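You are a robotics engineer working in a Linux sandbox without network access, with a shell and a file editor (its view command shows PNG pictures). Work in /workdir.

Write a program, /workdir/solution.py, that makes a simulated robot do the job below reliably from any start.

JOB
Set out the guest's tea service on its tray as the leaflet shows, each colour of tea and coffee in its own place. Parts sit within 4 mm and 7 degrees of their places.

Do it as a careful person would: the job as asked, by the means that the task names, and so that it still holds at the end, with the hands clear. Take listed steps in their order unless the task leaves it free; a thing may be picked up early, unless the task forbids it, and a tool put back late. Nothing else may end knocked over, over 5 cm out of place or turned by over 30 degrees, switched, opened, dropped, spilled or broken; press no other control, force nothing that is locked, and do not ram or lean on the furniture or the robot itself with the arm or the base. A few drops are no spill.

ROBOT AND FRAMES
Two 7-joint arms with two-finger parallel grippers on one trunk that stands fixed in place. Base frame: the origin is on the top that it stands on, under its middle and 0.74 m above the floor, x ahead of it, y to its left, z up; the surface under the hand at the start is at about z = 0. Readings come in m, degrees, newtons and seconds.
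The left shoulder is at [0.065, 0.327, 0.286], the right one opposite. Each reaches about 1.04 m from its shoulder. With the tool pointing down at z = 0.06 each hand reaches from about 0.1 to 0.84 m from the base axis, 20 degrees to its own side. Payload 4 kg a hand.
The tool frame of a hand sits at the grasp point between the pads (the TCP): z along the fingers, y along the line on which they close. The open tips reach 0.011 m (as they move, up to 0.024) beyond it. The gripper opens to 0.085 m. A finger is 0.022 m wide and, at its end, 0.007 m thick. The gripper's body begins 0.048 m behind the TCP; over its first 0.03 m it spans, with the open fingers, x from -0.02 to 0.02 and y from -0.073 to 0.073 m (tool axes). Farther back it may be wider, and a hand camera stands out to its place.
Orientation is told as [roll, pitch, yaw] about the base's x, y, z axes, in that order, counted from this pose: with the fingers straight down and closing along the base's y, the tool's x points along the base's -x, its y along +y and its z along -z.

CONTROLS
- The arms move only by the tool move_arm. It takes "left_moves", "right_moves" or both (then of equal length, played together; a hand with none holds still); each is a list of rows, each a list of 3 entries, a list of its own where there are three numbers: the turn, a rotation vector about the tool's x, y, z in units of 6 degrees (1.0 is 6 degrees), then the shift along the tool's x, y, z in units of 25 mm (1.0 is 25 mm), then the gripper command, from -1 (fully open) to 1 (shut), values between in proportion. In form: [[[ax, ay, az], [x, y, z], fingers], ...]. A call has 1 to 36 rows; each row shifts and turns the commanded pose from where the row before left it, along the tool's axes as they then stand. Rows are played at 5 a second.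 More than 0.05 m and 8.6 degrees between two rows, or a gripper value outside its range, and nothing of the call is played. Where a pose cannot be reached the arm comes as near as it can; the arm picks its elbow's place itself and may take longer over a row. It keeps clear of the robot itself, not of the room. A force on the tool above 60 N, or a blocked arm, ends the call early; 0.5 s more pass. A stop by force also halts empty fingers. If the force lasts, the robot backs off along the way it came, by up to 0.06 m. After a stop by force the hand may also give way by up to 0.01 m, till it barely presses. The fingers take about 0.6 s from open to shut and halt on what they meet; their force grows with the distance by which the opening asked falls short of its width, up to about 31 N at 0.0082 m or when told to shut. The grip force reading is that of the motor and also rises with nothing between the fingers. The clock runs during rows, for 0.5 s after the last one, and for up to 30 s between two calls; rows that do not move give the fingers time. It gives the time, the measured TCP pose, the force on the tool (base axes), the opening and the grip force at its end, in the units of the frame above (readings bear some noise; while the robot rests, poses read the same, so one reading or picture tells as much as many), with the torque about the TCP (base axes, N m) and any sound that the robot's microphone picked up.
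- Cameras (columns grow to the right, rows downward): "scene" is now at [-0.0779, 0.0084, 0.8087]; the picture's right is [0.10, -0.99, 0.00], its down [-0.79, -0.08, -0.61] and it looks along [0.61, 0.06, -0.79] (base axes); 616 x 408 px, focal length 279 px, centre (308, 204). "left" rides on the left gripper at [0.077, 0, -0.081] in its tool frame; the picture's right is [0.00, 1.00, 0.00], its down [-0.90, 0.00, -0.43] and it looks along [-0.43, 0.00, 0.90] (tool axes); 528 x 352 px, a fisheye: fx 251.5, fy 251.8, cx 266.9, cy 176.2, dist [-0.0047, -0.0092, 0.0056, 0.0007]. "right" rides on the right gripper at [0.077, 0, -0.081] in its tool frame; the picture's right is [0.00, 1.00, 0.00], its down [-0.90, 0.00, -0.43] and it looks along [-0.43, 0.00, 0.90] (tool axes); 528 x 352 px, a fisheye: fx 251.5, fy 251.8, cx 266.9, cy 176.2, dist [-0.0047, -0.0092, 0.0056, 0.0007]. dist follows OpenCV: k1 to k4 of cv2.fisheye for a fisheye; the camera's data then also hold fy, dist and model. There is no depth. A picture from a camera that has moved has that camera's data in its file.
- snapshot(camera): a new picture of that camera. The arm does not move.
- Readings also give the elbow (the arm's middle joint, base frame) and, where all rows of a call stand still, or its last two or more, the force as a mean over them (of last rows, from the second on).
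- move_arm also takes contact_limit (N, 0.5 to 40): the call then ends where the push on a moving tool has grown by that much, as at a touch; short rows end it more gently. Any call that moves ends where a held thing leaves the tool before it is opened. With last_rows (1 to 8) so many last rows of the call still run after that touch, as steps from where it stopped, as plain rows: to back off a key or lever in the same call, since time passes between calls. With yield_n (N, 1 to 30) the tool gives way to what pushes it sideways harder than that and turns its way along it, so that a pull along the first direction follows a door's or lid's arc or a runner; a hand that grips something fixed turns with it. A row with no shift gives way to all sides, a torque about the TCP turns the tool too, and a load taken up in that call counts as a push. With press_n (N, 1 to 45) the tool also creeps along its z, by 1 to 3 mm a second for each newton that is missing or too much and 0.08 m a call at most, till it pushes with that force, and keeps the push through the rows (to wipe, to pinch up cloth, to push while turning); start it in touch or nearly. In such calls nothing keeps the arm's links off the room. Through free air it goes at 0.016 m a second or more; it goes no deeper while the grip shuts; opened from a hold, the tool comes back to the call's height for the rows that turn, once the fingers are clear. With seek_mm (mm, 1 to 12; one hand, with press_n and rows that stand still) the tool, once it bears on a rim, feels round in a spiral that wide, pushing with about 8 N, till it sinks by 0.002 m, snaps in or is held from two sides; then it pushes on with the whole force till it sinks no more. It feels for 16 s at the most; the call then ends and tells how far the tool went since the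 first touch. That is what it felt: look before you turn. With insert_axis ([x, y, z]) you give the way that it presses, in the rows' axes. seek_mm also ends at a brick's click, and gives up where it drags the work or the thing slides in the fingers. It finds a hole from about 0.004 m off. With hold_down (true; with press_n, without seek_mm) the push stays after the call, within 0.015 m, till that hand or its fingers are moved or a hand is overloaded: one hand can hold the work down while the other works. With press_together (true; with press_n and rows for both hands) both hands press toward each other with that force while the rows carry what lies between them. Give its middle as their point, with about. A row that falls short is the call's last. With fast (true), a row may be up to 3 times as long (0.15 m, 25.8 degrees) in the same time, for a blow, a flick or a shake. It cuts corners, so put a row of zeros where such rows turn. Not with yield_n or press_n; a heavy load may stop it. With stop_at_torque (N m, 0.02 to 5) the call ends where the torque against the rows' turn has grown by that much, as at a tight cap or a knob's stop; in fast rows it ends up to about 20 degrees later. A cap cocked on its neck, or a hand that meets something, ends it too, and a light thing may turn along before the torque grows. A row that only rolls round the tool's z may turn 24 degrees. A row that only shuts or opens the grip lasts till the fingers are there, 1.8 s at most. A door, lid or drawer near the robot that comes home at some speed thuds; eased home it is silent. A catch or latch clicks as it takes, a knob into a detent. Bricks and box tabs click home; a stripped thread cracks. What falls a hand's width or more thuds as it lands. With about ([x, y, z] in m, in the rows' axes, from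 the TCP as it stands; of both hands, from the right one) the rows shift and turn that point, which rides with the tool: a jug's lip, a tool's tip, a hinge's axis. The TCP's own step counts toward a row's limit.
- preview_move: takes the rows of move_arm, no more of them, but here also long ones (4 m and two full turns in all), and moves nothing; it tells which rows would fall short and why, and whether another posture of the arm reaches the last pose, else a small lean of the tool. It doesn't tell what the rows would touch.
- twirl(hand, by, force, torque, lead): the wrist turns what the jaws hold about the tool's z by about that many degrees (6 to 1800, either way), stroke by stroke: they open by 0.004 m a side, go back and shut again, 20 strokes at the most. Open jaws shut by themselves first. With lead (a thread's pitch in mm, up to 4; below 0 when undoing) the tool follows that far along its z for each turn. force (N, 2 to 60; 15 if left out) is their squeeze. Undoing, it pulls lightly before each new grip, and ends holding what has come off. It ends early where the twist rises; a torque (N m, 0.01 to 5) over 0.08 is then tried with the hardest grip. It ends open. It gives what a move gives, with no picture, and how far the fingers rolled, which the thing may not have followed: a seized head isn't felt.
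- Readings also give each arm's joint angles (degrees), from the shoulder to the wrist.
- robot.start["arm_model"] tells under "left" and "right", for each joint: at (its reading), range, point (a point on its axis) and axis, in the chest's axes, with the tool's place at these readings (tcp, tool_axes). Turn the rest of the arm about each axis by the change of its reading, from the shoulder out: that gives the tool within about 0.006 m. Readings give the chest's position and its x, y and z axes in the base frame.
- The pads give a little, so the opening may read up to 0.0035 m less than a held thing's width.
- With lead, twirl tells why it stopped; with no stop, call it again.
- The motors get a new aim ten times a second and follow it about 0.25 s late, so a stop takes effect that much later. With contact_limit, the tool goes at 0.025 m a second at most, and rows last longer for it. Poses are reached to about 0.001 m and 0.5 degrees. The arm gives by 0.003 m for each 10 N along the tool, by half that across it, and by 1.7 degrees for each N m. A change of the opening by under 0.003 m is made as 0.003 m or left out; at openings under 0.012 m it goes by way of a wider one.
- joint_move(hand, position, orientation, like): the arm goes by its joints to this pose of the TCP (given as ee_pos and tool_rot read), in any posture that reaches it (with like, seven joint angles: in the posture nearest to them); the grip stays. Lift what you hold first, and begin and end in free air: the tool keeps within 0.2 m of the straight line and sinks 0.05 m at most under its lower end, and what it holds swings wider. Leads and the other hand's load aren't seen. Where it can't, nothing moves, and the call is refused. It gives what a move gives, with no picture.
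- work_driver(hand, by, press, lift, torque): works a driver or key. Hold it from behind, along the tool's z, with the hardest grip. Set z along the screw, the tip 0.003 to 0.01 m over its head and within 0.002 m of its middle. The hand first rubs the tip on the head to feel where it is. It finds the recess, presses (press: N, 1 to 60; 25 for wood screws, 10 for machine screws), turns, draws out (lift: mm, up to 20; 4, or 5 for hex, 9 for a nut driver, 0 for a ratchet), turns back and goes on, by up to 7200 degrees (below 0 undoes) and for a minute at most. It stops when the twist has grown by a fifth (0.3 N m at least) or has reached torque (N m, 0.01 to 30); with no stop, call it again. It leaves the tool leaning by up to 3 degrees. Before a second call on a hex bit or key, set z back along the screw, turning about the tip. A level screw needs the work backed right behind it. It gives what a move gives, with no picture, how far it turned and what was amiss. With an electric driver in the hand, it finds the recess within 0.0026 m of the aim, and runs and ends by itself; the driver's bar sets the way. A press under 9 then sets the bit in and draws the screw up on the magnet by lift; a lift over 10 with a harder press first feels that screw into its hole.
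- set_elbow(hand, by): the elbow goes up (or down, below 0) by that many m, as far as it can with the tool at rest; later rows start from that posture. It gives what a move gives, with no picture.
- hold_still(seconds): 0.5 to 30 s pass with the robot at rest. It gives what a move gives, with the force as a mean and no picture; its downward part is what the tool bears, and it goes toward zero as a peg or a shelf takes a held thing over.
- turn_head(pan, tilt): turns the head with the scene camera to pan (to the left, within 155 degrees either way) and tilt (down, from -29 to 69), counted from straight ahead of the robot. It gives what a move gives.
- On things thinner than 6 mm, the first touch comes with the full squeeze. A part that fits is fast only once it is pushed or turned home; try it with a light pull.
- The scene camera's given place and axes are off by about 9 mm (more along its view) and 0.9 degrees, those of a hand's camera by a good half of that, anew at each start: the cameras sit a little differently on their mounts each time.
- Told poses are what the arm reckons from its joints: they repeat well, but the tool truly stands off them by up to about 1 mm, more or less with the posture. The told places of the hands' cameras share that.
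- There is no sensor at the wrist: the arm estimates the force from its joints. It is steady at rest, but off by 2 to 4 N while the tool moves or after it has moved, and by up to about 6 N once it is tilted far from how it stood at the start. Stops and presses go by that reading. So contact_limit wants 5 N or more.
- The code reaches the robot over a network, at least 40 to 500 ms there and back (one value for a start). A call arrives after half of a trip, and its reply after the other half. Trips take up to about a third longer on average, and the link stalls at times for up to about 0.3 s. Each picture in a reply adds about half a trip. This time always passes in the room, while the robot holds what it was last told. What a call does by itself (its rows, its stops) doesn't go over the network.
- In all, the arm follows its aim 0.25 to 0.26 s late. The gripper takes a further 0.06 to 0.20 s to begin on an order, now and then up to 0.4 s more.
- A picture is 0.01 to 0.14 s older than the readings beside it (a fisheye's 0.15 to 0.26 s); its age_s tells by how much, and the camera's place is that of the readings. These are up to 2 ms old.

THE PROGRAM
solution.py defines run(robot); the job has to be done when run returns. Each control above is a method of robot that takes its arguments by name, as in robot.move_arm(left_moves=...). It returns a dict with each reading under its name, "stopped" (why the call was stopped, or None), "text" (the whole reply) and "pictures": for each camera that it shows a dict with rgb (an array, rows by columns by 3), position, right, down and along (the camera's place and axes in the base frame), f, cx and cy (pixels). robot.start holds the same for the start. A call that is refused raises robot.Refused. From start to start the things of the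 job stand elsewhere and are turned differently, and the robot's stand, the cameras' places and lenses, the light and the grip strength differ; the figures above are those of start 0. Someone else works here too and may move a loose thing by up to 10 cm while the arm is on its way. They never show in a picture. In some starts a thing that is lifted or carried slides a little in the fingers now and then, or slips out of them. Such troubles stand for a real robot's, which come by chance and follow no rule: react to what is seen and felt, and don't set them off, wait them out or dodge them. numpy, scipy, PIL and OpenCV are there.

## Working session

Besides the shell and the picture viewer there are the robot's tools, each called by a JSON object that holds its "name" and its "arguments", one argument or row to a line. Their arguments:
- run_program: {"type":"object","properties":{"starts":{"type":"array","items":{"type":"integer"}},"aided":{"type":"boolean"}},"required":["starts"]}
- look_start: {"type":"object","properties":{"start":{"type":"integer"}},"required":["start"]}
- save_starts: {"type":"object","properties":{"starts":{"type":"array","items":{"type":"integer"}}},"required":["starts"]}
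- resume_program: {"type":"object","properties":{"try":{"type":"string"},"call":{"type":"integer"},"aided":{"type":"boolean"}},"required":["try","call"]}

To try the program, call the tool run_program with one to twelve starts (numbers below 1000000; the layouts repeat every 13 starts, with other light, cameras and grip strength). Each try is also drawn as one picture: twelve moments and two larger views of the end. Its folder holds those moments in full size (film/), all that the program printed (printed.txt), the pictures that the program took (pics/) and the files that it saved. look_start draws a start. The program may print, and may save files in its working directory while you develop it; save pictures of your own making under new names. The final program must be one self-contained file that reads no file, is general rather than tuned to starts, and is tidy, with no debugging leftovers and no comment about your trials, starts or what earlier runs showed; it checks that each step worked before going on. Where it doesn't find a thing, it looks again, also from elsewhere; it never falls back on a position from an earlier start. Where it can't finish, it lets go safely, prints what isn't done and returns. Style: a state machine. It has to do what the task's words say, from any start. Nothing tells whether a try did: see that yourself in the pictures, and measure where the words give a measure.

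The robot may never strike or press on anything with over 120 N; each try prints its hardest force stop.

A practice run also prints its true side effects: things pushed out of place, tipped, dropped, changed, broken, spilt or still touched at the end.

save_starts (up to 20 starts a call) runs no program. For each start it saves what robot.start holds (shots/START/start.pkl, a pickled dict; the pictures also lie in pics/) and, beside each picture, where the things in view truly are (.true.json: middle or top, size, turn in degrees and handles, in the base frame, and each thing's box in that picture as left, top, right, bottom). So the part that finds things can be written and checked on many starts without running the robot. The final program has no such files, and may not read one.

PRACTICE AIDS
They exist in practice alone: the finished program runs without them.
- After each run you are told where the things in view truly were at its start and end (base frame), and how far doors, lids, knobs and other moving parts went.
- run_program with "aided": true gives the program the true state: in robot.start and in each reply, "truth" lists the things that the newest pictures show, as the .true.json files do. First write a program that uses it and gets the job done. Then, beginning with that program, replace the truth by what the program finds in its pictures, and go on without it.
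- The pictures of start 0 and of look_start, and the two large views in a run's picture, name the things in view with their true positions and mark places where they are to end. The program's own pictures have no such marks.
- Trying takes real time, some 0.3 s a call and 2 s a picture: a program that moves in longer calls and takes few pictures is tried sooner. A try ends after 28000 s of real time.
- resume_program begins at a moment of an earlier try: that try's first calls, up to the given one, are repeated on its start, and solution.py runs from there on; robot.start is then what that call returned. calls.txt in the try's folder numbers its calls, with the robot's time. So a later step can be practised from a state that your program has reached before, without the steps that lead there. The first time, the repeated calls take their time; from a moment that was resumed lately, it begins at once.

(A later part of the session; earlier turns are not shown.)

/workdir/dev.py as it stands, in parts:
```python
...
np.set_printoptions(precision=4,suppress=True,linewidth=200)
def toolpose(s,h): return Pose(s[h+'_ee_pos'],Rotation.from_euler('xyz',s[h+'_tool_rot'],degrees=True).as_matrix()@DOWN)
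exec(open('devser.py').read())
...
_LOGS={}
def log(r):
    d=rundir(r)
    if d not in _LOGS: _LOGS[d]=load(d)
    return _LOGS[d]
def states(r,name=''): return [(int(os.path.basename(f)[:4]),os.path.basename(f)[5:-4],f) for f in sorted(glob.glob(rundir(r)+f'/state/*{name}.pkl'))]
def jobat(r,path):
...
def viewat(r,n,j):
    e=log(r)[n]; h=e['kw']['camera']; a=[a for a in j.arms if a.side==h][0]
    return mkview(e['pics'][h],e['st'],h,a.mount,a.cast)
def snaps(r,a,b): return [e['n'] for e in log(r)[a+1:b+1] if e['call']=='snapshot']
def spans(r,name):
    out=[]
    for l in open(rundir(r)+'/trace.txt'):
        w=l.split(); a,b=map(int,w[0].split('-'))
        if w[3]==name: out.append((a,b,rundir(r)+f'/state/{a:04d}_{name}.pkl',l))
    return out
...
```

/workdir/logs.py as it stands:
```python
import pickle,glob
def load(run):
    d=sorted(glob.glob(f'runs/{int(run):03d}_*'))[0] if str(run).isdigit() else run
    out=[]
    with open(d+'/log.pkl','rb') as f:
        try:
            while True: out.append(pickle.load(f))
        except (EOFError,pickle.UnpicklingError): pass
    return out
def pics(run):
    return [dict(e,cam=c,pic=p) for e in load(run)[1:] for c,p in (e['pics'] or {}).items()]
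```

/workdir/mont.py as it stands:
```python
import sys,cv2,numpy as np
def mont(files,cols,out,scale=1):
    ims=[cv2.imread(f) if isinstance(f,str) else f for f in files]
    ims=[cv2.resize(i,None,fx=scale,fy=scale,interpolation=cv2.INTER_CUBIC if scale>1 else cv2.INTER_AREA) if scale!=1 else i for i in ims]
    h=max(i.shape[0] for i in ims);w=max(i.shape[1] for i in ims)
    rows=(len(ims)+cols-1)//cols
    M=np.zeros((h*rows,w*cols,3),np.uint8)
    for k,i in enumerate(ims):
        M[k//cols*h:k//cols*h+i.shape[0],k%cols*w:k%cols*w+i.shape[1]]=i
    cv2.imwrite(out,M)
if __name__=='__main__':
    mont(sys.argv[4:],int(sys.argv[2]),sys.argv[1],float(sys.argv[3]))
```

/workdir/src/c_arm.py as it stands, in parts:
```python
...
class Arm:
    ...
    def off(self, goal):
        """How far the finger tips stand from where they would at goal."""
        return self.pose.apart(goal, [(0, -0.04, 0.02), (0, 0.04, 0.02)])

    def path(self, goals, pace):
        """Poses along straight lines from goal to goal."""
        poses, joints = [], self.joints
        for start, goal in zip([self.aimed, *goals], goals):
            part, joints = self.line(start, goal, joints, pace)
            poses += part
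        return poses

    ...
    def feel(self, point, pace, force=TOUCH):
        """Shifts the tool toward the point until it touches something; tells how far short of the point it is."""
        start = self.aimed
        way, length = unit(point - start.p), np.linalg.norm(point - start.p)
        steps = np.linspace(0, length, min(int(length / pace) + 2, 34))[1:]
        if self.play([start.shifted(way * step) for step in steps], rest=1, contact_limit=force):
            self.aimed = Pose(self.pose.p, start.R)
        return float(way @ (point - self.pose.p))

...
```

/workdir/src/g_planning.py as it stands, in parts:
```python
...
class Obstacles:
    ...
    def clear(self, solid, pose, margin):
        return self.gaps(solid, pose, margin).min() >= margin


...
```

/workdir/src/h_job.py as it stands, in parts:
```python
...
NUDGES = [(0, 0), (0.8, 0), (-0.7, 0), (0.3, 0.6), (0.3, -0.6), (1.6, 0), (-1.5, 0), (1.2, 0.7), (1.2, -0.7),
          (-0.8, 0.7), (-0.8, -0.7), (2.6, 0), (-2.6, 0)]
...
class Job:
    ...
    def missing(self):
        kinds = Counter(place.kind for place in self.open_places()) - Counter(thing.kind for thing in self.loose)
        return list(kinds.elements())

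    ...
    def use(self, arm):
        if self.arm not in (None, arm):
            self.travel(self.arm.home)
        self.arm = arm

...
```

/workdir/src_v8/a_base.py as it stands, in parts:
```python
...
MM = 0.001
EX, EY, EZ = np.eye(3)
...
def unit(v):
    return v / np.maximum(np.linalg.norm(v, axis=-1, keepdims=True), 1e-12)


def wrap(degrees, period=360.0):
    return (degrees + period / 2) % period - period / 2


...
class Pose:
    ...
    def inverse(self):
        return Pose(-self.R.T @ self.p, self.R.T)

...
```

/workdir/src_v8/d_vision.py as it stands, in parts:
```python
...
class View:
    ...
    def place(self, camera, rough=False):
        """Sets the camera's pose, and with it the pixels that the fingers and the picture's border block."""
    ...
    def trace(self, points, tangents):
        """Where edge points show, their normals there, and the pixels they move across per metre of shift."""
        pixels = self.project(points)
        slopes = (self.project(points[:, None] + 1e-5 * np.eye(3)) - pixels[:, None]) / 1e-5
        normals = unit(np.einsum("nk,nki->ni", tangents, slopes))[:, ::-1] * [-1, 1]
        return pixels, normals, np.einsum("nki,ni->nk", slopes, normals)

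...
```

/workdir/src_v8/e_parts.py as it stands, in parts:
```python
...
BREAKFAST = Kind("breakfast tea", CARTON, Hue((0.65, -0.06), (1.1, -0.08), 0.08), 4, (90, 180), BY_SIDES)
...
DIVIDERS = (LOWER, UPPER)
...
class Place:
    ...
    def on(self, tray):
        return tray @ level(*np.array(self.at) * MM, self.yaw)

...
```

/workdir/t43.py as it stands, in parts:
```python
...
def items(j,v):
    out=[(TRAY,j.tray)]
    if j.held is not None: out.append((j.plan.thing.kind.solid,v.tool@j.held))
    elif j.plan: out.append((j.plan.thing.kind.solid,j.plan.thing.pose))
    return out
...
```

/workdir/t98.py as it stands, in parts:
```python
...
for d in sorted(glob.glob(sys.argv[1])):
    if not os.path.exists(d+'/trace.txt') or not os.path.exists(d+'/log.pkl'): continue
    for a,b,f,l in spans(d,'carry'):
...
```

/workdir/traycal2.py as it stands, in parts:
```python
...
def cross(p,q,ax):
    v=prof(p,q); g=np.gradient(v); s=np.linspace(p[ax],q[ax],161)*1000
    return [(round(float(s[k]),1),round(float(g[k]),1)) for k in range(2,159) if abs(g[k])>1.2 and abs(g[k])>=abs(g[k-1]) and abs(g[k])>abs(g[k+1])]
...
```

```bash
cd /workdir && cat > p_.py <<'E'
from dev import *
import cProfile,pstats
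r='034_start79'
f=[f for n,s,f in states(r) if n==27 and s=='study'][0]
j=jobat(r,f); views=[viewat(r,n,j) for n in snaps(r,27,38)]
j.use=lambda a:None; j.look_at=lambda *a:views
t=time.process_time(); pr=cProfile.Profile(); pr.runcall(j.study); print(time.process_time()-t)
pstats.Stats(pr).sort_stats('cumtime').print_stats(14)
print([t.kind.name for t in j.loose], j.missing(), len(j.bystanders))
E
python3 p_.py | cut -c1-150 | grep -v "^$"; cat src/f_finding.py | sed -n 120,420p
```

```text
87.24984328000001
         29333031 function calls (29332997 primitive calls) in 87.265 seconds
   Ordered by: cumulative time
   List reduced from 299 to 14 due to restriction <14>
   ncalls  tottime  percall  cumtime  percall filename:lineno(function)
        1    0.000    0.000   87.265   87.265 <string>:2114(study)
        1    0.000    0.000   76.841   76.841 <string>:1943(find)
        1    0.008    0.008   76.841   76.841 <string>:1460(detect)
    45691    9.344    0.000   75.089    0.002 <string>:779(agreement)
        3    0.161    0.054   69.305   23.102 <string>:1423(tumbled)
    37806    0.143    0.000   64.214    0.002 {built-in method builtins.sum}
    74864    0.117    0.000   64.070    0.001 <string>:1432(<genexpr>)
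    57820   15.989    0.000   45.627    0.001 <string>:246(hides)
    49882    0.633    0.000   45.298    0.001 <string>:263(outline)
   702020    1.082    0.000   25.553    0.000 <string>:240(distance)
   613222    5.734    0.000   16.088    0.000 <string>:142(distance)
  2510364   13.402    0.000   13.402    0.000 {method 'reduce' of 'numpy.ufunc' objects}
   153556    9.586    0.000   12.866    0.000 <string>:717(project)
       11    0.136    0.012   11.815    1.074 <string>:1283(suspects)
['cup'] [] 3
    def supports(self, points):
        """The lowest and the highest level at which a part may stand at each of the points."""
        local, inside = self.tray.inverse(points), self.inside_mat(points)
        deck = np.max([(np.abs(local - piece.middle) < piece.half)[:, :2].all(axis=1) * 2 * piece.half[2]
                       for piece in TRAY.pieces], axis=0)
        levels = np.c_[np.where(deck > 0, 7.5 * MM, MAT * (inside > 6 * MM)), np.maximum(deck, MAT * (inside > -0.02))]
        for place in self.filled:
            if place.kind is PLATE:
                levels[np.linalg.norm(local[:, :2] / MM - place.at[:2], axis=1) < 52] = 16 * MM, 22 * MM
        return levels

    @property
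    def shapes(self):
        return [(TRAY, self.tray), (LEAFLET_STAND, self.leaflet), *self.mats, *self.holders.values()]


# --------------------------------------------------------------------------- finding the parts

def best_views(views, point, most=3):
    """The views that show a point best, each with a weight."""
    weighed = [(view.eye[2] ** 0.5 / np.linalg.norm(view.eye - point) ** 2.5, view) for view in views
               if view.sees(point + grid(0.02, 0.02, 0.02)).mean() > 0.3]
    weighed = sorted(weighed, key=lambda pair: -pair[0])[:most]
    return [(weight / weighed[0][0], view) for weight, view in weighed]


def edge_fits(solid, pose, view, others=()):
    """How well each visible point of the outline lies on an edge of the picture, from -1 to 1."""
    points, tangents = visible_outline(solid, pose, view, others)
    if len(points) < 3:
        return np.zeros(0)
    pixels, normals, _ = view.trace(points, tangents)
    return (view.flow[view.cells(pixels)] * doubled(normals)).sum(axis=1)


def evidence(kind, pose, views, others=()):
    """How well the pictures bear out the part at this pose: its edges, its colour, and how much of it shows."""
    edges = colour = shown = tinted = 0.0
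    for weight, view in best_views(views, pose(kind.solid.middle)):
        fits = edge_fits(kind.solid, pose, view, others)
        share = weight / len(kind.solid.outline(pose.inverse(view.eye))[0])
        edges, shown = edges + share * fits.sum(), shown + share * len(fits)
        core = pose(kind.solid.core)
        core = core[unhidden(core, view, others)]
        colour += weight * view.likeness(kind.hue, view.cells(view.project(core))).sum()
        tinted += weight * len(core)
    return edges / (shown + 0.05), colour / (tinted + 2), shown


def merit(kind, pose, views, others=()):
    """One figure for the evidence. Colour counts less with a cup, whose inside may lie in deep shade."""
    edges, colour, shown = evidence(kind, pose, views, others)
    return edges * min(1.0, (0.8 if kind.body else 0.5) + colour / 0.7) if shown > 0.2 else 0.0


def judged(kind, fit, views, others, favour):
    """The part at a fitted pose, its figures scaled by how likely such a pose is: the more upright the likelier."""
    score, favour = merit(kind, fit.pose, views, others), favour * (1 - fit.pose.tilt / 2500)
    return Thing(kind, fit.pose, favour * score, favour * (score + fit.support))


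def likeliest(things):
    return max(things, key=lambda thing: thing.rank)


def stances(kind, fallen):
    """The ways a part may be turned, standing or lying."""
    step = np.degrees(4.5 * MM / kind.solid.reach)
    on_end = np.arange(0, 360 / kind.fold, step) if kind.fold > 1 else [0]
    if fallen and kind.lying:
        return [about(EZ, yaw) @ about(EY, tilt) @ about(EZ, 90) for tilt in kind.lying
                for yaw in (np.arange(0, 360, 1.4 * step) if tilt < 180 else on_end)]
    return [about(EZ, yaw) for yaw in on_end]


def rest_height(solid, R):
    return -(solid.skin @ R[2]).min()


def resting(kind, spots, turns):
    """The part's poses on each of the spots, turned to each of the given axes."""
    return [Pose(spot - R @ kind.solid.middle * [1, 1, 0] + EZ * rest_height(kind.body or kind.solid, R), R)
            for spot in spots for R in turns]


def suspects(kind, fallen, cells, views, table):
    """The poses at which the part's outline and colour best match the pictures, best first."""
    body, turns = kind.body or kind.solid, stances(kind, fallen)
    if kind.thin and not fallen:
        cells = cells[table.inside_mat(cells) > 0.01]
    if not len(cells):
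        return []
    floors = table.supports(cells)
    height = rest_height(body, turns[0]) + body.core.mean(axis=0) @ turns[0][2]
    middles = cells + EZ * (floors.mean(axis=1) + height)[:, None]
    tint = mean_tint(views, middles, kind.hue, blur=2.0, bridge={CARTON: 21, BOTTLE: 1 + 44 * fallen}.get(body, 1))
    chosen = np.flatnonzero(tint > 0.18)
    keys = np.floor(cells[chosen, :2] / TILE) @ [1000, 1]
    tiles = sorted((chosen[keys == key] for key in np.unique(keys)), key=lambda tile: -np.sort(tint[tile])[-30:].sum())
    found = []
    for tile in tiles[:200 if len(turns) == 1 else 20]:
        twice = tile[floors[tile, 1] > floors[tile, 0]]
        spots = np.vstack([cells[tile] + EZ * floors[tile, :1], cells[twice] + EZ * floors[twice, 1:]])
        centre, seeing, best = spots.mean(axis=0), best_views(views, middles[tile].mean(axis=0)), []
        for R in turns:
            pose = Pose(centre - R @ body.middle * [1, 1, 0] + EZ * rest_height(body, R), R)
            total, shown = np.zeros(len(spots)), 0.25
            for weight, view in seeing:
                fits, seen = agreement(body, pose, view, spots - centre, most=50)
                total, shown = total + weight * fits, shown + weight * seen
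            score = total / shown + 0.2 * tint[np.r_[tile, twice]]
            best.append((score.max(), pose.shifted(spots[score.argmax()] - centre)))
        found += sorted(best, key=lambda pair: -pair[0])[:3 if fallen else 1]
    return [pose for _, pose in sorted(found, key=lambda pair: -pair[0])]


def with_handle(pose, views):
    """Turns a cup about its axis to where the pictures show its handle: by its edges, and as white beside the cup."""
    def score(turned):
        total = 0.0
        for view in views:
            rod = turned(HANDLE.pieces[0].points)
            rod = rod[unhidden(rod + 0.1 * unit(rod - view.eye), view, [(CUP_BODY, pose)])]
            total += (edge_fits(HANDLE, turned, view, [(CUP_BODY, pose)]) - 0.2).sum()
            total += 0.6 * (view.likeness(WHITE, view.cells(view.project(rod))) - 0.5).sum()
        return total

    turns = [pose @ Pose(R=about(EZ, spin)) for spin in range(0, 360, 5)]
    return max((turned for turned in turns if turned(HANDLE.skin)[:, 2].min() > -6 * MM), key=score, default=pose)


def right_way_up(thing, pose, views):
    """A plate's pose, or that turned top for foot: as its notch or print shows, or else as it was before."""
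    solid, sign = thing.kind.solid, np.array(thing.kind.sign) * MM
    facing = [view for view in views
              if view.sees(pose(solid.core)).all() and abs(unit(view.eye - pose.p) @ pose.R[:, 1]) > 0.6]

    def score(choice):
        return (sum(np.linalg.norm(view.flow[view.cells(view.project(choice(sign)))], axis=1).sum() for view in facing),
                choice.R[:, 2] @ thing.pose.R[:, 2])

    return max((pose, pose @ Pose(2 * solid.middle, about(EX, 180))), key=score)


def afloat(solid, pose, table):
    """How far the part's lowest point lies over the levels at which it may rest there, or under them."""
    skin = pose(solid.skin)
    lowest = skin[skin[:, 2].argmin()]
    low, high = table.supports(lowest[None])[0]
    return lowest[2] - np.clip(lowest[2], low, low if 5 < pose.tilt < 35 and not table.on_tray(lowest) else high)


def nearest_rest(kind, R):
    """The axes nearest to R with which the part rests on a level top."""
    axis, tilts = R[:, 2], (0, *kind.lying)
    if kind.fold > 1:
        axis, tilts = max([*R.T, *-R.T], key=lambda side: side[2]), (0,)
    tilt = angle_between(axis, EZ)
    return about(unit(np.cross(EZ, axis)), min(tilts, key=lambda rest: abs(rest - tilt)) - tilt) @ R


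def settle(kind, pose, views, table, others=(), spans=(4, 2.5, 1.5, 1.5)):
    """Fits a part to the pictures: at rest on the level under it, unless another pose is clearly better."""
    solid, middle = kind.solid, pose(kind.solid.middle)
    views = [view for _, view in best_views(views, middle)]
    floors, spin = table.supports(middle[None])[0], 6 if kind.fold else 0
    flats = resting(kind, [np.r_[middle[:2], floor] for floor in np.unique(floors)], [nearest_rest(kind, pose.R)])
    if solid is CARTON and views:
        shifts = grid(0.012, 0.012, 0.002)
        flats += [flat.shifted(shifts[sum(agreement(solid, flat, view, shifts)[0] for view in views).argmax()])
                  for flat in flats]
    if kind.thin and abs(pose.R[2, 0]) > 0.95:
        edge, foot = np.cross(flats[0].R[:, 1], EZ), np.r_[middle[:2], floors[0]]
        flats += [flats[0].turned(edge * np.radians(lean), foot) for lean in (-6, -3, 3, 6)]
    starts, fits = [pose], []
    for flat in flats:
        fit = align(solid, flat, views, (6, 6, 0, 0, 0, 8 if 35 < flat.tilt < 145 else spin), spans, others)
        fits.append(judged(kind, fit, views, others, 1.06))
    if pose.tilt < 35 and floors[0] < floors[1] and not kind.thin:
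        flat = likeliest(fits).pose
        for yaw in range(0, 360, 45):
            astride = flat.turned(about(EZ, yaw) @ EX * (floors[1] - floors[0]) / solid.reach * 0.7, flat(solid.middle))
            astride = astride.at_height(floors[0] + rest_height(solid, astride.R))
            starts.append(align(solid, astride, views, (6, 6, 0, 0, 0, 0), spans, others).pose)
    for start in starts:
        fit = align(solid, start, views, (6, 6, 4, 10, 10, spin), spans if start is pose else spans[-3:], others, start.R)
        gap = afloat(solid, fit.pose, table) / MM
        off_rest = max(angle_between(fit.pose.R[:, 2], flats[0].R[:, 2]), angle_between(fit.pose.R[2], flats[0].R[2]))
        if abs(gap) > 3.5 or off_rest > 4:
            skin = fit.pose(solid.skin)
            propped = np.ptp(table.supports(skin)) > 0 or clearance(skin, others) < 5 * MM
            favour = np.interp(gap, (-12, -2, 2, 10), (0.65, 1, 1, 0.88)) * (1 if propped else 0.88)
            fits.append(judged(kind, fit, views, others, favour))
    return likeliest(fits)


def follow_up(kind, pose, views, table, others):
    """The part fitted from a suspect pose: a list of one, or of none if the pictures do not bear it out at all."""
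    if kind.body:
        seeing = [view for _, view in best_views(views, pose.p)]
        pose = with_handle(align(kind.body, pose, seeing, (6, 6, 3, 4, 4, 0), axes=pose.R).pose, seeing)
    return [settle(kind, pose, views, table, others)] if merit(kind, pose, views, others) > 0.15 else []


def rivals(thing, views, table, others):
    """Fits of the part about where it was seen, but resting another way up."""
    def differs(pose):
        return angle_between(pose.R[:, 2], thing.pose.R[:, 2]) > 30

    cells, fits = table.cells[np.linalg.norm((table.cells - thing.middle)[:, :2], axis=1) < 0.02], []
    for fallen in (False, True):
        for pose in list(filter(differs, suspects(thing.kind, fallen, cells, views, table)))[:4]:
            fits += follow_up(thing.kind, pose, views, table, others)
    return [fit for fit in fits if differs(fit.pose)]


@lru_cache(maxsize=None)
def attitudes(kind):
    """Axes that are spread evenly over all the ways in which the part can be turned."""
    step, most = min(np.degrees(9 * MM / kind.solid.reach), 15), 180 if kind.lying else 50
    return [about(EZ, yaw) @ about(EY, tilt) @ about(EZ, spin) for tilt in np.arange(step / 2, most, step)
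            for yaw in np.arange(0, 360, step / np.sin(np.radians(tilt)))
            for spin in (np.arange(0, 360 / kind.fold, step) if kind.fold > 1 else [0])]


def tumbled(kind, point, views, table, others):
    """Fits of a part near the point, however it may lean."""
    body, seeing = kind.body or kind.solid, [view for _, view in best_views(views, point)]
    if not seeing:
        return []
    soft, ray = [view.softened() for view in seeing], unit(point - seeing[0].eye)
    deep = np.vstack([grid(3 * MM, 3 * MM, 3 * MM) + ray * depth * MM for depth in range(-24, 25, 4)])
    poses = [Pose(point - R @ body.middle, R) for R in attitudes(kind)]
    for looks, shifts, keep in ((soft[:1], grid(0.016, 0.016, 0.004), 80), (soft, deep, 16)):
        scores = [sum(agreement(body, pose, view, shifts, 50)[0] for view in looks) for pose in poses]
        poses = [poses[i].shifted(shifts[scores[i].argmax()]) for i in np.argsort(-np.max(scores, axis=1))[:keep]]
    fits = [align(body, pose, seeing, (6, 6, 6, 10, 10, 10 * (kind.fold > 1)), (6, 4, 2.5, 1.5), others, pose.R)
            for pose in poses]
    return [thing for fit in sorted(fits, key=lambda fit: -fit.support)[:3]
            for thing in follow_up(kind, fit.pose, views, table, others)]


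def seated(place, tray, views, others, favour=1.12):
    """The part with its foot in its place, where it may lean a little: a list of one, if the pictures show it there."""
    kind, fits = place.kind, []
    views = [view for _, view in best_views(views, place.on(tray).p)]
    for lean in (0, -2.5, 2.5) if kind is WELCOME else (0,):
        start = place.on(tray) @ Pose(R=about(EX, lean))
        slack = (1.2, 1.2, 0.3, 1.5, 1.5, {0: 0, 2: 0.5}.get(kind.fold, 4))
        fit = align(kind.solid, start, views, slack, (5, 3, 1.5, 1.5), others, pivot=start.p)
        fits.append(judged(kind, fit, views, others, favour))
    return [likeliest(fits)] if likeliest(fits).merit > 0.35 * favour else []


def overlap(thing, other):
    """Whether two parts claim the same room; a saucer gives way to another one that lies on it."""
    apart = np.linalg.norm(thing.middle - other.middle)
    return apart < 0.012 or apart < 0.15 and {thing.kind, other.kind} != {PLATE} and any(
        clearance(a.pose(np.vstack([a.kind.solid.core, a.kind.solid.skin])), [b.shape]) < -1.2 * MM - 0.04 * apart
        for a, b in ((thing, other), (other, thing)))


def detect(wanted, views, table, known, near=None):
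    """Looks in the views for the wanted parts (a list of kinds), clear of the known ones: standing, lying, then leaning.

    A cup's edges may be faint, so it is judged by its rank."""
    found, guesses = [], []
    for fallen, leaning, enough in ((False, False, 0.52), (True, False, 0.4), (True, True, 0.45)):
        missing = list(wanted)
        for thing in found:
            missing.remove(thing.kind)
        free = ndimage.binary_dilation(table.top, iterations=2) & ~table.behind_leaflet
        taken = [thing.shape for thing in known + found if not (thing.kind is PLATE and thing in table.filled.values())]
        cells = table.cells[(free & ~table.under(taken, 0)).ravel()]
        if near is not None:
            cells = cells[np.linalg.norm((cells - near)[:, :2], axis=1) < 0.16]
        for kind in dict.fromkeys(missing):
            for pose in suspects(kind, fallen, cells, views, table)[:1 if leaning else 2 * missing.count(kind) + 3]:
                others = [thing.shape for thing in known + found if np.linalg.norm(thing.pose.p - pose.p) < 0.15]
                if leaning:
                    guesses += tumbled(kind, pose(kind.solid.middle), views, table, others)
                else:
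                    guesses += follow_up(kind, pose, views, table, others)
        for guess in sorted(guesses, key=lambda thing: -thing.rank):
            shows = guess.rank > 2.2 * enough if guess.kind is COFFEE_CUP else guess.merit > enough
            if shows and guess.kind in missing and not any(overlap(guess, other) for other in known + found):
                missing.remove(guess.kind)
                found.append(guess)
    return found


def in_hand(thing, held, view, keen):
    """The held part's pose in the tool's frame, from a picture.

    The part may have slid along the pads or swung about the line between them; keen takes any sign of that.
    A heavy part that was picked up from its side is likely to have swung."""
    kind = replace(thing.kind, solid=CAPSULE_CLOSE_UP) if thing.kind.solid is CAPSULE else thing.kind
    solid, pose, closing = kind.solid, view.tool @ held, view.tool.R[:, 1]
    endwise = abs(closing @ pose.R[:, 2]) > 0.7
    upright = view.tool.R[:, 2] if endwise else pose.R[:, 2]
    axes, spin = np.c_[np.cross(closing, upright), closing, upright], 3 * (kind.fold == 1 and not endwise)
```

```bash
cd /workdir && cat runs/033_*/trace.txt | awk '{c=substr($3,4)+0; n[$4]++; s[$4]+=c; if(c>m[$4])m[$4]=c} END{for(k in n) print k,n[k],s[k],m[k]}'; for d in runs/033_*; do echo -n "$d: "; grep -c square_up $d/trace.txt; done; cat devser.py | head -40
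```

```text
verify 221 193 3
carry 266 0 
survey 11 730 81
finish 11 0 
inspect 11 131 14
square_up 38 0 
find_tray 11 48 5
seat 268 0 
choose 487 293 7
approach 230 186 3
study 29 148 13
grasp 224 0 
release 221 0 
detour 13 39 21
recover 4 0 
aim 271 110 1
search 8 11 3
runs/033_start77: 1
runs/033_start78: 2
runs/033_start79: 0
runs/033_start80: 4
runs/033_start82: 9
runs/033_start83: 4
runs/033_start84: 2
runs/033_start86: 9
runs/033_start87: 0
runs/033_start88: 5
runs/033_start89: 2

# ---- dev state (de)serialisation
import pickle as _pk, os as _os
_NAMED={id(v):k for k,v in list(globals().items()) if isinstance(v,(Kind,Solid,Hold))}
_g=unit(np.array([-0.4305,0,0.9026])); _NOM=Pose([.077,0,-.0815],np.array([[0,1,0],np.cross(_g,[0,1,0]),_g]).T)
_SWAP={}
def _flat(o,memo):
    if id(o) in _NAMED: return ('@name',_NAMED[id(o)])
    if isinstance(o,Place): return ('@place',LEAFLET_STEPS.index(o))
    if isinstance(o,Arm): return ('@arm',o.side)
    if isinstance(o,State): return ('@state',o.name)
    if isinstance(o,(Rig,View,Table)): return None
    if isinstance(o,Counter): return ('@counter',[(_flat(k,memo),v) for k,v in o.items()])
    if isinstance(o,dict): return ('@dict',[(_flat(k,memo),_flat(v,memo)) for k,v in o.items()])
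    if isinstance(o,(list,tuple,set)): return ('@'+type(o).__name__,[_flat(x,memo) for x in o])
    if type(o).__name__ in globals() and hasattr(o,'__dict__'):
        if id(o) in memo: return ('@ref',id(o))
        memo[id(o)]=o; return ('@obj',type(o).__name__,id(o),{k:_flat(v,memo) for k,v in o.__dict__.items()})
    return o
def _un(o,memo,arms):
    if not isinstance(o,tuple): return o
    u=lambda x:_un(x,memo,arms); t=o[0]
    if t=='@name': return globals()[o[1]]
    if t=='@place': return LEAFLET_STEPS[_SWAP.get(o[1],o[1])]
    if t=='@arm': return arms[o[1]]
    if t=='@state': return State[o[1]]
    if t=='@counter': return Counter({u(k):v for k,v in o[1]})
    if t=='@dict': return {u(k):u(v) for k,v in o[1]}
    if t in('@list','@tuple','@set'): return {'@list':list,'@tuple':tuple,'@set':set}[t](u(x) for x in o[1])
    if t=='@ref': return memo[o[1]]
    c=globals()[o[1]]; x=memo[o[2]]=c.__new__(c); x.__dict__.update({k:u(v) for k,v in o[3].items()}); return x
def _save(job,name):
    _os.makedirs('state',exist_ok=True); memo={}
    d=dict(job={k:_flat(v,memo) for k,v in job.__dict__.items()},arms={a.side:(a.mount and (a.mount.p,a.mount.R,a.calibrated),a.cast,a.asked,a.aimed.p,a.aimed.R) for a in job.arms},
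           table=job.table and {k:_flat(v,memo) for k,v in job.table.__dict__.items() if k not in('cells','filled')})
    import gzip
    with gzip.open(f'state/{REC.n:04d}_{name}.pkl','wb',1) as f: _pk.dump(d,f)
def _restore(job,path):
    import gzip
    _SWAP.clear(); _SWAP.update({12:13,13:12,15:16,16:15,17:18,18:17} if int(path.split('runs/')[1][:3])<32 else {})
```

```bash
cd /workdir && sed -n 420,470p src/f_finding.py; sed -n 150,220p src/e_parts.py; grep -n "DIVIDER\b\|^BOX\|^TRAY\|REAR_DECK" -A3 src/b_shapes.py | head -70
```

```text
    axes, spin = np.c_[np.cross(closing, upright), closing, upright], 3 * (kind.fold == 1 and not endwise)
    most_doubt = 0.08 if thing.fallen and kind in (COFFEE_CUP, WATER) else 1.0

    def fitted(start, slack):
        fit = align(solid, start, [view], slack, (5, 3, 1.5, 1.5), axes=axes, pivot=start(solid.middle * EZ))
        return merit(kind, fit.pose, [view]) + 0.1 * np.log(fit.count + 1), fit.pose

    if kind.thin and abs(closing @ pose.R[:, 1]) > 0.7:
        return held
    steady = fitted(pose, (1.0, 0.5, 0, 0, 0, spin))
    shifts, starts = grid(0.014, 0.014, 0.002)[:, :2] @ view.tool.R[:, ::2].T, [pose]
    for swing in range(-60, 61, 4):
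        swung = pose.turned(closing * np.radians(swing), view.tool(EZ * 0.01))
        fits, seen = agreement(solid, swung, view, shifts)
        starts.append(swung.shifted(shifts[(fits / (seen + 0.4) - 3 * np.linalg.norm(shifts, axis=1)).argmax()]))
    choices = [(steady[0] + 0.06 * (not keen), steady[1])]
    for start in starts:
        score, slid = fitted(start, (3, 0.4, 4, 0, 6, spin))
        moved = slid.apart(pose, solid.core)
        choices.append((score - min(6 * moved + (moved / 0.035) ** 2, most_doubt), slid))
    return view.tool.inverse @ max(choices, key=lambda pair: pair[0])[1]
    entry is how deep the part goes in, and leeway how far short of that it may stop and still count as in.
    drops are the heights from which it may be let go there."""

    kind: Kind
    at: tuple
    yaw: float
    entry: float
    leeway: float = 2.2
    drops: tuple = (0,)

    def on(self, tray):
        return tray @ level(*np.array(self.at) * MM, self.yaw)

    def holds(self, thing, tray):
        """Whether the part sits in this place."""
        off = self.on(tray).inverse @ thing.pose
        return (thing.kind is self.kind and np.hypot(*off.p[:2]) < 4 * MM and abs(off.p[2]) < 3 * MM and off.tilt < 6
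                and (not self.kind.fold or abs(wrap(off.yaw, 360 / self.kind.fold)) < 6))


def carton_place(kind, x, y):
    return Place(kind, (BOX[0] + 24.2 * x, BOX[1] + 24.2 * y, 8), 0, 40, 10, drops=(0, 3, 6))


LEAFLET_STEPS = [
    Place(LOWER, (*BOX, 8), 90, 26, 4),
    Place(UPPER, (*BOX, 8), 0, 32, 4),
    carton_place(BREAKFAST, -1, -1), carton_place(MINT, -1, 1),
    carton_place(CAMOMILE, 1, -1), carton_place(BERRY, 1, 1),
    *(Place(kind, (CAPSULE_ROWS[kind.name], column, 7), 0, 8)
      for kind in (MILK, TEAL, GOLD) for column in CAPSULE_COLUMNS),
    *(Place(WATER, (*pocket, 7), 0, 20, 10) for pocket in BOTTLE_POCKETS),
    Place(WELCOME, (*CARD_SLOT, 7.5), 90, 20, 10),
    *(Place(PLATE, (*pocket, 7), 0, 8) for pocket in SAUCER_POCKETS),
    *(Place(COFFEE_CUP, (*pocket, 16), 90, 5) for pocket in SAUCER_POCKETS),
]
162:FLOOR, FRONT_DECK, REAR_DECK, BOX_TOP = 9.0, 15.0, 27.0, 34.0
163:BOX = (-71.0, 108.0)
164-CARD_SLOT = (-80.0, 10.0)
165-SAUCER_POCKETS = [(66.0, 2.0), (66.0, -108.0)]
166-BOTTLE_POCKETS = [(-75.0, -62.0), (-75.0, -128.0)]
--
181:                         Block((-130, -170, 0), (-19, 51, REAR_DECK)), *walls)
182-        self.walls = Solid(*walls)
183-        pockets = [(centre, 29.0, FRONT_DECK) for centre in SAUCER_POCKETS]
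184:        pockets += [(centre, 25.9, REAR_DECK) for centre in BOTTLE_POCKETS]
185-        pockets += [((row, column), 16.2 if name == "milk pot" else 19.2, FRONT_DECK)
186-                    for name, row in CAPSULE_ROWS.items() for column in CAPSULE_COLUMNS]
187-        self.rims = [np.vstack(part) for part in zip(*(circle(r, z, 5 * MM, centre) for centre, r, z in pockets))]
--
189:        cheeks = [Block((u + a, v - 31, 0), (u + a + 40, v + 31, REAR_DECK)) for a in (-42.6, 2.6)]
190-        self.cover = Solid(*walls, *cheeks)
191:        self.slot = strokes([((u + 2.6 * s, v + 28 * s, REAR_DECK), (u + 2.6 * s, v - 28 * s, REAR_DECK)) for s in (-1, 1)]
192:                            + [((u - s, v + 31 * s, REAR_DECK), (u + s, v + 31 * s, REAR_DECK)) for s in (-1, 1)], 4 * MM)
193-        self.borders = strokes([((130, 165, FRONT_DECK), (130, -165, FRONT_DECK)),
194-                                ((125, -170, FRONT_DECK), (-12, -170, FRONT_DECK)),
195:                                ((-25, -170, REAR_DECK), (-125, -170, REAR_DECK)),
196:                                ((-130, -165, REAR_DECK), (-130, 45, REAR_DECK)),
197-                                ((-12, 170, FRONT_DECK), (125, 170, FRONT_DECK))], 10 * MM)
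198-        corners = [np.array([x + a, y + b, BOX_TOP]) for a, b in ((45, 45), (45, -45), (-45, -45), (-45, 45))]
199-        self.lips = strokes([(a + (b - a) * s, a + (b - a) * (s + 0.36))
--
216:TRAY = Tray()
217-
218:LOWER_DIVIDER = Solid(Block((-48.5, -1.5, 0), (48.5, 1.5, 32)))
219:UPPER_DIVIDER = Solid(Block((-48.5, -1.5, 0), (48.5, 1.5, 40)))
220-CARD = Solid(Block((-30, -2, 0), (30, 2, 85)))
221-LABELS = [np.array([(19, -16, z), (19, 16, z)]) @ about(EZ, yaw) for z in (18, 35.7) for yaw in (0, 90, 180, 270)]
222-CARTON = Solid(Block((-19, -19, 0), (19, 19, 50), LABELS))
```

```bash
cd /workdir && cat > t99.py <<'E'
from dev import *
import dev
for d in sum((sorted(glob.glob(g)) for g in sys.argv[1:]),[]):
    if not os.path.exists(d+'/trace.txt') or not os.path.exists(d+'/log.pkl'): continue
    L=log(d); cur=[]; 
    for a,b,f,l in spans(d,'seat'):
        j=jobat(d,f)
        if j.plan.thing.kind not in DIVIDERS or not j.plan.place:
            if j.plan.place and j.plan.place.kind is BREAKFAST: break
            continue
        h=j.arm.side
        n=[k for k in range(a+1,b+1) if 'contact_limit' in L[k]['kw']][-1]
        P=toolpose(L[n]['st'],h); short=(P.p[2]-j.target.p[2])/MM
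        cur.append(f'{short:.0f}')
        if 'RELEASE' in l:
            part=P@j.held; off=(j.plan.place.on(j.tray).inverse@part)
            T=j.plan.place.on(j.tray).inverse@j.target
            print(d[5:],j.plan.thing.kind.name[:5],h[0],'nudge',NUDGES[j.misses],'shorts',' '.join(cur),'| off',(off.p/MM).round(1),'yaw',round(wrap(off.yaw,180),1),'toolx',T.R[:,0].round(1),'grip',(j.held.inverse.p/MM).round(0),'toolyaw',round(L[n]['st'][h+'_tool_rot'][2]))
            cur=[]
    dev._LOGS.clear()
E
python3 t99.py 'runs/033_*' 'runs/030_*' 'runs/029_*' | cut -c1-200
```

```text
033_start77 lower l nudge (0.8, 0) shorts 25 0 | off [-0.9 -0.2  0.1] yaw 0.2 toolx [ 1. -0. -0.] grip [ 0. -0. 41.] toolyaw -90
033_start77 upper l nudge (0, 0) shorts 0 | off [ 0.1 -0.   0.1] yaw -0.0 toolx [ 1. -0. -0.] grip [20. -0. 45.] toolyaw 180
033_start78 lower l nudge (0.8, 0) shorts 25 -0 | off [ 0.4  0.1 -0.1] yaw 0.2 toolx [-1.  0. -0.] grip [-1.  0. 40.] toolyaw 90
033_start78 upper l nudge (0.8, 0) shorts 18 1 | off [-0.1  0.   0.6] yaw 0.1 toolx [ 1. -0. -0.] grip [20. -0. 44.] toolyaw 180
033_start79 lower l nudge (0, 0) shorts 0 | off [ 0.3 -0.1  0.2] yaw -0.2 toolx [ 1. -0.  0.] grip [-0.  0. 40.] toolyaw -90
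033_start79 upper l nudge (0, 0) shorts -0 | off [-0.3 -0.1 -0. ] yaw -0.1 toolx [ 1. -0.  0.] grip [19. -0. 45.] toolyaw 180
033_start80 lower l nudge (0, 0) shorts -0 | off [ 0.1  0.1 -0.1] yaw 0.0 toolx [ 1. -0.  0.] grip [-1.  0. 41.] toolyaw -90
033_start80 upper l nudge (0.3, -0.6) shorts 26 25 25 25 -1 | off [-0.6  0.3 -0.6] yaw -0.2 toolx [ 1. -0. -0.] grip [-20.   0.  45.] toolyaw 180
033_start82 lower l nudge (0.8, 0) shorts 26 -0 | off [-0.6 -0.1 -0.2] yaw -0.2 toolx [ 1. -0. -0.] grip [ 0. -0. 41.] toolyaw -90
033_start82 upper l nudge (1.2, -0.7) shorts 26 26 26 25 25 18 26 18 0 | off [ 0.   0.3 -0. ] yaw -0.2 toolx [ 1. -0. -0.] grip [19. -0. 45.] toolyaw 180
033_start83 lower l nudge (0.3, -0.6) shorts 25 25 25 26 -0 | off [-0.3  0.9 -0.3] yaw -0.2 toolx [ 1. -0. -0.] grip [ 0. -0. 41.] toolyaw -90
033_start83 upper l nudge (0, 0) shorts -0 | off [ 0.1 -0.4  0.1] yaw 0.3 toolx [ 1. -0. -0.] grip [20.  0. 45.] toolyaw -180
033_start84 lower l nudge (0.8, 0) shorts 26 0 | off [-0.6 -0.4  0.1] yaw 0.1 toolx [ 1. -0. -0.] grip [ 0. -0. 40.] toolyaw -90
033_start84 upper l nudge (0.8, 0) shorts 25 -0 | off [-0.6  0.2 -0.5] yaw 0.1 toolx [ 1. -0. -0.] grip [20. -0. 45.] toolyaw -180
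033_start86 lower l nudge (1.2, -0.7) shorts 25 25 26 25 25 25 26 26 -0 | off [-1.2  0.2  0. ] yaw -0.3 toolx [ 1. -0.  0.] grip [-0. -0. 41.] toolyaw -90
033_start86 upper l nudge (0.8, 0) shorts 18 -0 | off [-1.2 -0.3  0. ] yaw -0.1 toolx [ 1. -0. -0.] grip [20.  0. 45.] toolyaw -180
033_start87 lower l nudge (0, 0) shorts -0 | off [ 0.2 -0.1 -0.4] yaw 0.1 toolx [ 1. -0.  0.] grip [ 0. -0. 41.] toolyaw -90
033_start87 upper l nudge (0, 0) shorts 0 | off [ 0.4 -0.1  0.3] yaw 0.2 toolx [ 1. -0. -0.] grip [20. -0. 45.] toolyaw -180
033_start88 lower l nudge (0.8, 0) shorts 25 -0 | off [-0.7  0.  -0.1] yaw -0.0 toolx [ 1. -0. -0.] grip [ 1. -0. 41.] toolyaw -90
033_start88 upper l nudge (0.3, -0.6) shorts 25 26 26 25 -0 | off [-0.6  0.1 -0.5] yaw 0.2 toolx [ 1. -0. -0.] grip [20. -0. 45.] toolyaw -180
033_start89 lower l nudge (0.8, 0) shorts 25 0 | off [0.9 0.1 0. ] yaw -0.1 toolx [-1.  0.  0.] grip [-0.  0. 40.] toolyaw 90
033_start89 upper l nudge (0.8, 0) shorts 26 0 | off [-0.4 -0.1  0.1] yaw 0.0 toolx [ 1. -0. -0.] grip [20. -0. 45.] toolyaw 180
029_start64 lower l nudge (0, 0) shorts 0 | off [ 0.2 -0.2  0.1] yaw -0.1 toolx [ 1. -0.  0.] grip [-0.  0. 41.] toolyaw -90
029_start64 upper l nudge (1.2, 0.7) shorts 26 18 26 25 18 20 26 1 | off [-1.  -0.5  1. ] yaw -0.0 toolx [ 1. -0.  0.] grip [20. -0. 42.] toolyaw 180
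029_start65 lower l nudge (0, 0) shorts 0 | off [0.3 0.8 0.1] yaw 0.1 toolx [-1.  0. -0.] grip [-0. -0. 41.] toolyaw 90
029_start65 upper l nudge (0, 0) shorts 0 | off [-0.3  0.1  0.1] yaw 0.1 toolx [ 1. -0.  0.] grip [20.  0. 45.] toolyaw -180
029_start66 lower l nudge (0.8, 0) shorts 12 27 27 26 26 26 12 26 27 12 11 25 13 17 -0 | off [ 0.6 -0.3  0. ] yaw -0.0 toolx [-1.  0.  0.] grip [-0.  0. 40.] toolyaw 90
029_start66 upper l nudge (0.8, 0) shorts 25 -0 | off [-1.3  0.3 -0.3] yaw 0.1 toolx [ 1. -0.  0.] grip [20. -0. 45.] toolyaw -180
029_start67 lower l nudge (0, 0) shorts -0 | off [ 0.1  0.5 -0.1] yaw 0.3 toolx [ 1. -0.  0.] grip [ 0.  0. 41.] toolyaw -90
029_start67 upper l nudge (0, 0) shorts 1 | off [0.1 0.2 0.5] yaw 0.3 toolx [ 1. -0. -0.] grip [-19.   0.  45.] toolyaw -180
029_start69 lower l nudge (0, 0) shorts 0 | off [-0.8  0.3  0.1] yaw -0.2 toolx [ 1. -0. -0.] grip [ 0. -0. 41.] toolyaw -90
029_start69 upper l nudge (0.3, -0.6) shorts 18 18 26 25 -0 | off [ 0.2  0.4 -0.5] yaw -0.2 toolx [ 1. -0.  0.] grip [20. -0. 45.] toolyaw 180
029_start70 lower l nudge (0.3, -0.6) shorts 25 25 25 26 -0 | off [ 0.2  1.  -0.1] yaw -0.0 toolx [ 1. -0. -0.] grip [ 0. -0. 41.] toolyaw -90
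029_start70 upper l nudge (0, 0) shorts -0 | off [ 0.2  0.1 -0. ] yaw 0.1 toolx [ 1. -0.  0.] grip [20. -0. 45.] toolyaw -180
029_start71 lower l nudge (0, 0) shorts -0 | off [-0.6 -0.1 -0.1] yaw -0.1 toolx [ 1. -0.  0.] grip [-1.  0. 41.] toolyaw -90
029_start71 upper l nudge (0, 0) shorts 0 | off [ 0.2 -0.4  0.1] yaw 0.2 toolx [ 1. -0.  0.] grip [20.  0. 45.] toolyaw 180
029_start72 lower l nudge (0, 0) shorts 0 | off [-0.4 -0.1  0. ] yaw 0.1 toolx [ 1. -0. -0.] grip [ 0. -0. 40.] toolyaw -90
029_start72 upper l nudge (0.8, 0) shorts 25 -0 | off [-0.8 -0.1 -0.4] yaw 0.0 toolx [ 1. -0. -0.] grip [20. -0. 45.] toolyaw 180
029_start73 lower l nudge (0, 0) shorts -0 | off [ 0.6 -0.2 -0.3] yaw 0.0 toolx [ 1. -0.  0.] grip [-0.  0. 41.] toolyaw -90
029_start73 upper l nudge (0, 0) shorts -0 | off [ 0.3  0.2 -0.2] yaw -0.2 toolx [ 1. -0. -0.] grip [20. -0. 45.] toolyaw -180
029_start74 lower l nudge (0.8, 0) shorts 25 0 | off [-0.3 -0.3  0. ] yaw 0.0 toolx [ 1. -0. -0.] grip [-0. -0. 41.] toolyaw -90
029_start74 upper l nudge (0, 0) shorts -0 | off [ 0.1 -0.1 -0.1] yaw -0.2 toolx [ 1. -0. -0.] grip [20. -0. 45.] toolyaw 180
029_start75 lower l nudge (0, 0) shorts -0 | off [-0.4 -0.1 -0.2] yaw -0.3 toolx [ 1. -0.  0.] grip [-0. -0. 41.] toolyaw -90
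029_start75 upper l nudge (0, 0) shorts 0 | off [0.4 0.3 0.2] yaw -0.1 toolx [ 1. -0.  0.] grip [20. -0. 45.] toolyaw 180
029_start76 lower l nudge (0, 0) shorts 0 | off [ 0.2 -0.3  0. ] yaw 0.1 toolx [-1.  0.  0.] grip [ 0. -0. 41.] toolyaw 90
029_start76 upper l nudge (0.8, 0) shorts 25 0 | off [-0.2  0.3  0. ] yaw 0.0 toolx [ 1. -0. -0.] grip [20. -0. 45.] toolyaw -180
```

```bash
cd /workdir && cat > t100.py <<'E'
from dev import *
import dev
R=[]
for d in sum((sorted(glob.glob(g)) for g in sys.argv[1:]),[]):
    if not os.path.exists(d+'/trace.txt') or not os.path.exists(d+'/log.pkl'): continue
    L=log(d)
    for a,b,f,l in spans(d,'seat'):
        j=jobat(d,f)
        if j.plan.thing.kind not in DIVIDERS or not j.plan.place:
            if j.plan.place and j.plan.place.kind is BREAKFAST: break
            continue
        h=j.arm.side
        n=[k for k in range(a+1,b+1) if 'contact_limit' in L[k]['kw']][0]
        across=unit(j.target.R[:,1]*[1,1,0]); along=np.cross(across,EZ); G=j.plan.place.on(j.tray)
        o=[]
        for k in (n-1,n):
            P=toolpose(L[k]['st'],h); part=P@j.held; off=G.inverse@part; e=(part.p-G.p)/MM
            o+= [e@along,e@across,wrap(off.yaw,180)]
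        R.append((d[5:],j.plan.thing.kind.name[:5],'RELEASE' in l,*NUDGES[j.misses],*o,(P.p[2]-j.target.p[2])/MM))
    dev._LOGS.clear()
pickle.dump(R,open('div.pkl','wb'))
import matplotlib; matplotlib.use('Agg')
E
python3 t100.py 'runs/033_*' 'runs/029_*' 2>&1 | tail -1; cat > p_.py <<'E'
import pickle,numpy as np
R=pickle.load(open('div.pkl','rb'))
A=np.array([r[2:] for r in R],float)
print('hover error along/across', (A[:,3]-A[:,1]).mean().round(2),(A[:,3]-A[:,1]).std().round(2),(A[:,4]-A[:,2]).mean().round(2),(A[:,4]-A[:,2]).std().round(2))
F=A[:,0]==0
print('contact error (fails)', (A[F,6]-A[F,1]).mean().round(2),(A[F,6]-A[F,1]).std().round(2),(A[F,7]-A[F,2]).mean().round(2),(A[F,7]-A[F,2]).std().round(2), A[F,8].std().round(2))
for k in('lower','upper'):
    K=np.array([r[1]==k for r in R]); S=K&~F
    print(k,'success end',A[S,6].mean().round(2),A[S,6].std().round(2),A[S,7].mean().round(2),A[S,7].std().round(2))
for r in R:
    if r[0] in('033_start82','033_start86','029_start64','033_start83','033_start80'): print(r[0][4:],r[1],r[2],np.round(r[3:],1))
E
python3 p_.py
```

```text
ModuleNotFoundError: No module named 'matplotlib'
hover error along/across -0.16 0.4 0.05 0.49
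contact error (fails) -0.22 0.48 0.06 0.39 0.16
lower success end 0.33 0.44 -0.03 0.39
upper success end 0.25 0.5 -0.03 0.25
start80 lower True [ 0.   0.  -0.4  0.3  0.  -0.1 -0.1  0.  -0.1]
start80 upper False [ 0.   0.  -0.4  0.5 -0.2 -0.8  0.7 -0.2 25.5]
start80 upper False [ 0.8  0.  -0.2  0.4 -0.2 -0.2 -0.  -0.2 24.7]
start80 upper False [-0.7  0.  -0.7 -0.4 -0.2 -1.3 -0.4 -0.2 25.2]
start80 upper False [ 0.3  0.6 -0.3  0.2 -0.2 -0.2  0.7 -0.2 24.9]
start80 upper True [ 0.3 -0.6  0.1 -0.6 -0.2  0.6 -0.3 -0.2 -0.5]
start82 lower False [ 0.   0.  -0.8 -1.2 -0.2 -0.9 -0.4 -0.1 25.6]
start82 lower True [ 0.8  0.   0.3  0.3 -0.2  0.6  0.1 -0.2 -0.2]
start82 upper False [ 0.   0.   0.1  0.8  0.2 -0.1  0.3  0.2 25.8]
start82 upper False [ 0.8  0.   0.6 -0.2 -0.2  0.2 -0.9 -0.2 25.9]
start82 upper False [-0.7  0.  -1.  -0.1 -0.2 -1.4  0.2 -0.2 26.3]
start82 upper False [ 0.3  0.6 -0.2 -0.3 -0.2 -0.1  0.9 -0.2 25.2]
start82 upper False [ 0.3 -0.6 -0.1 -0.2 -0.2 -0.1 -0.3 -0.2 25.4]
start82 upper False [ 1.6  0.   1.1 -0.7 -0.2  0.  -0.2 -0.2 18.5]
start82 upper False [-1.5  0.  -1.3 -0.2 -0.2 -1.5 -0.6 -0.2 26.2]
start82 upper False [ 1.2  0.7  0.8  0.2 -0.2 -0.1  0.6 -0.2 18.4]
start82 upper True [ 1.2 -0.7  1.1 -0.6 -0.2 -0.  -0.3 -0.2  0.1]
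start83 lower False [ 0.   0.   0.2 -0.3 -0.3  0.1 -0.1 -0.2 24.9]
start83 lower False [ 0.8  0.   1.1  0.1 -0.2  0.9  0.2 -0.2 25.4]
start83 lower False [-0.7  0.  -0.5 -0.  -0.2 -0.5  0.1 -0.2 25.4]
start83 lower False [ 0.3  0.6 -0.2  0.7 -0.2 -0.3  0.9 -0.2 25.9]
start83 lower True [ 0.3 -0.6  0.  -1.  -0.2  0.3 -0.9 -0.2 -0.3]
start83 upper True [ 0.   0.  -0.   0.6  0.3 -0.1  0.4  0.3 -0. ]
start86 lower False [ 0.   0.  -0.3  0.5 -0.3 -0.1  0.1 -0.2 24.9]
start86 lower False [ 0.8  0.   0.3  1.1 -0.2  0.3  0.6 -0.2 25.3]
start86 lower False [-0.7  0.  -1.2  0.8 -0.3 -0.5  0.1 -0.2 25.6]
start86 lower False [ 0.3  0.6  0.2  1.1 -0.3  0.3  0.3 -0.2 24.9]
start86 lower False [ 0.3 -0.6  0.8  0.4 -0.3  0.9 -0.  -0.3 25.3]
start86 lower False [ 1.6  0.   1.1  0.3 -0.3  1.2  0.3 -0.2 25.3]
start86 lower False [-1.5  0.  -1.4  0.6 -0.3 -1.2 -0.1 -0.2 25.8]
start86 lower False [ 1.2  0.7  1.3  1.5 -0.3  1.2  1.7 -0.3 25.8]
start86 lower True [ 1.2 -0.7  1.3 -0.4 -0.3  1.2 -0.2 -0.3 -0. ]
start86 upper False [ 0.   0.  -0.1 -0.4  0.4 -0.1 -0.1  0.3 18.3]
start86 upper True [ 0.8  0.   0.4  0.1 -0.1  1.2  0.3 -0.1 -0. ]
start64 lower True [ 0.   0.   0.4 -0.3 -0.1 -0.2  0.2 -0.1  0.1]
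start64 upper False [ 0.   0.  -0.4  0.5 -0.  -0.1 -0.4 -0.  25.6]
start64 upper False [ 0.8  0.   0.2  0.5  0.   0.3  0.4  0.  18.4]
start64 upper False [-0.7  0.  -0.9 -0.1  0.  -0.8 -0.4 -0.1 25.8]
start64 upper False [ 0.3  0.6 -0.5  0.2 -0.1  0.   0.4 -0.1 25. ]
start64 upper False [ 0.3 -0.6 -0.1 -0.1 -0.  -0.2 -0.6 -0.  18.2]
start64 upper False [ 1.6  0.   2.1 -0.5 -0.   1.3  0.2 -0.  20.3]
start64 upper False [-1.5  0.  -2.4  0.6 -0.  -3.1 -0.  -0.  25.6]
start64 upper True [ 1.2  0.7  1.   0.6 -0.   1.   0.5 -0.   1.1]
```

```bash
cd /workdir && cat > t101.py <<'E'
from dev import *
import dev
C=Counter(); O={}
for d in sum((sorted(glob.glob(g)) for g in sys.argv[1:]),[]):
    if not os.path.exists(d+'/trace.txt') or not os.path.exists(d+'/log.pkl'): continue
    L=log(d)
    for a,b,f,l in spans(d,'seat'):
        j=jobat(d,f)
        if not j.plan.place or 'RELEASE' not in l: continue
        k=j.plan.thing.kind.name; C[k,j.misses]+=1
        h=j.arm.side
        across=unit(j.target.R[:,1]*[1,1,0]); along=np.cross(across,EZ); G=j.plan.place.on(j.tray)
        P=toolpose(L[b]['st'],h); e=((P@j.held).p-G.p)/MM
        O.setdefault(k,[]).append((e@along,e@across,e[2]))
    dev._LOGS.clear()
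for k in O: print(k,sorted((m,c) for (kk,m),c in C.items() if kk==k),np.mean(O[k],0).round(2),np.std(O[k],0).round(2))
E
python3 t101.py 'runs/033_*' 'runs/029_*'
```

```text
lower divider [(0, 12), (1, 8), (4, 2), (8, 1)] [ 0.33 -0.03 -0.06] [0.44 0.39 0.15]
upper divider [(0, 11), (1, 7), (4, 3), (7, 1), (8, 1)] [ 0.22 -0.04 -0.  ] [0.49 0.25 0.38]
breakfast tea [(0, 23)] [ 0.21  0.05 -0.05] [0.46 0.39 0.2 ]
mint tea [(0, 18), (1, 5)] [0.24 0.22 0.04] [0.52 0.44 0.24]
camomile tea [(0, 19), (1, 4)] [0.26 0.   5.4 ] [0.43 0.43 1.39]
berry tea [(0, 18), (1, 4), (5, 1)] [0.41 0.24 6.45] [0.55 0.33 0.51]
milk pot [(0, 46)] [-0.3  -0.08  0.04] [0.45 0.3  0.35]
teal capsule [(0, 45), (1, 1)] [-0.26  0.05  0.11] [0.36 0.34 0.44]
gold capsule [(0, 44), (1, 2)] [-0.22 -0.02  0.05] [0.39 0.35 0.19]
water bottle [(0, 46)] [-0.19  0.1   0.05] [0.43 0.42 0.17]
welcome card [(0, 23)] [ 0.17  0.12 -0.41] [0.48 0.41 0.58]
saucer [(0, 45)] [-0.22 -0.07  1.86] [0.3  0.4  1.75]
cup [(0, 42), (1, 2)] [ 0.09  0.21 -0.03] [0.4  0.37 0.6 ]
```

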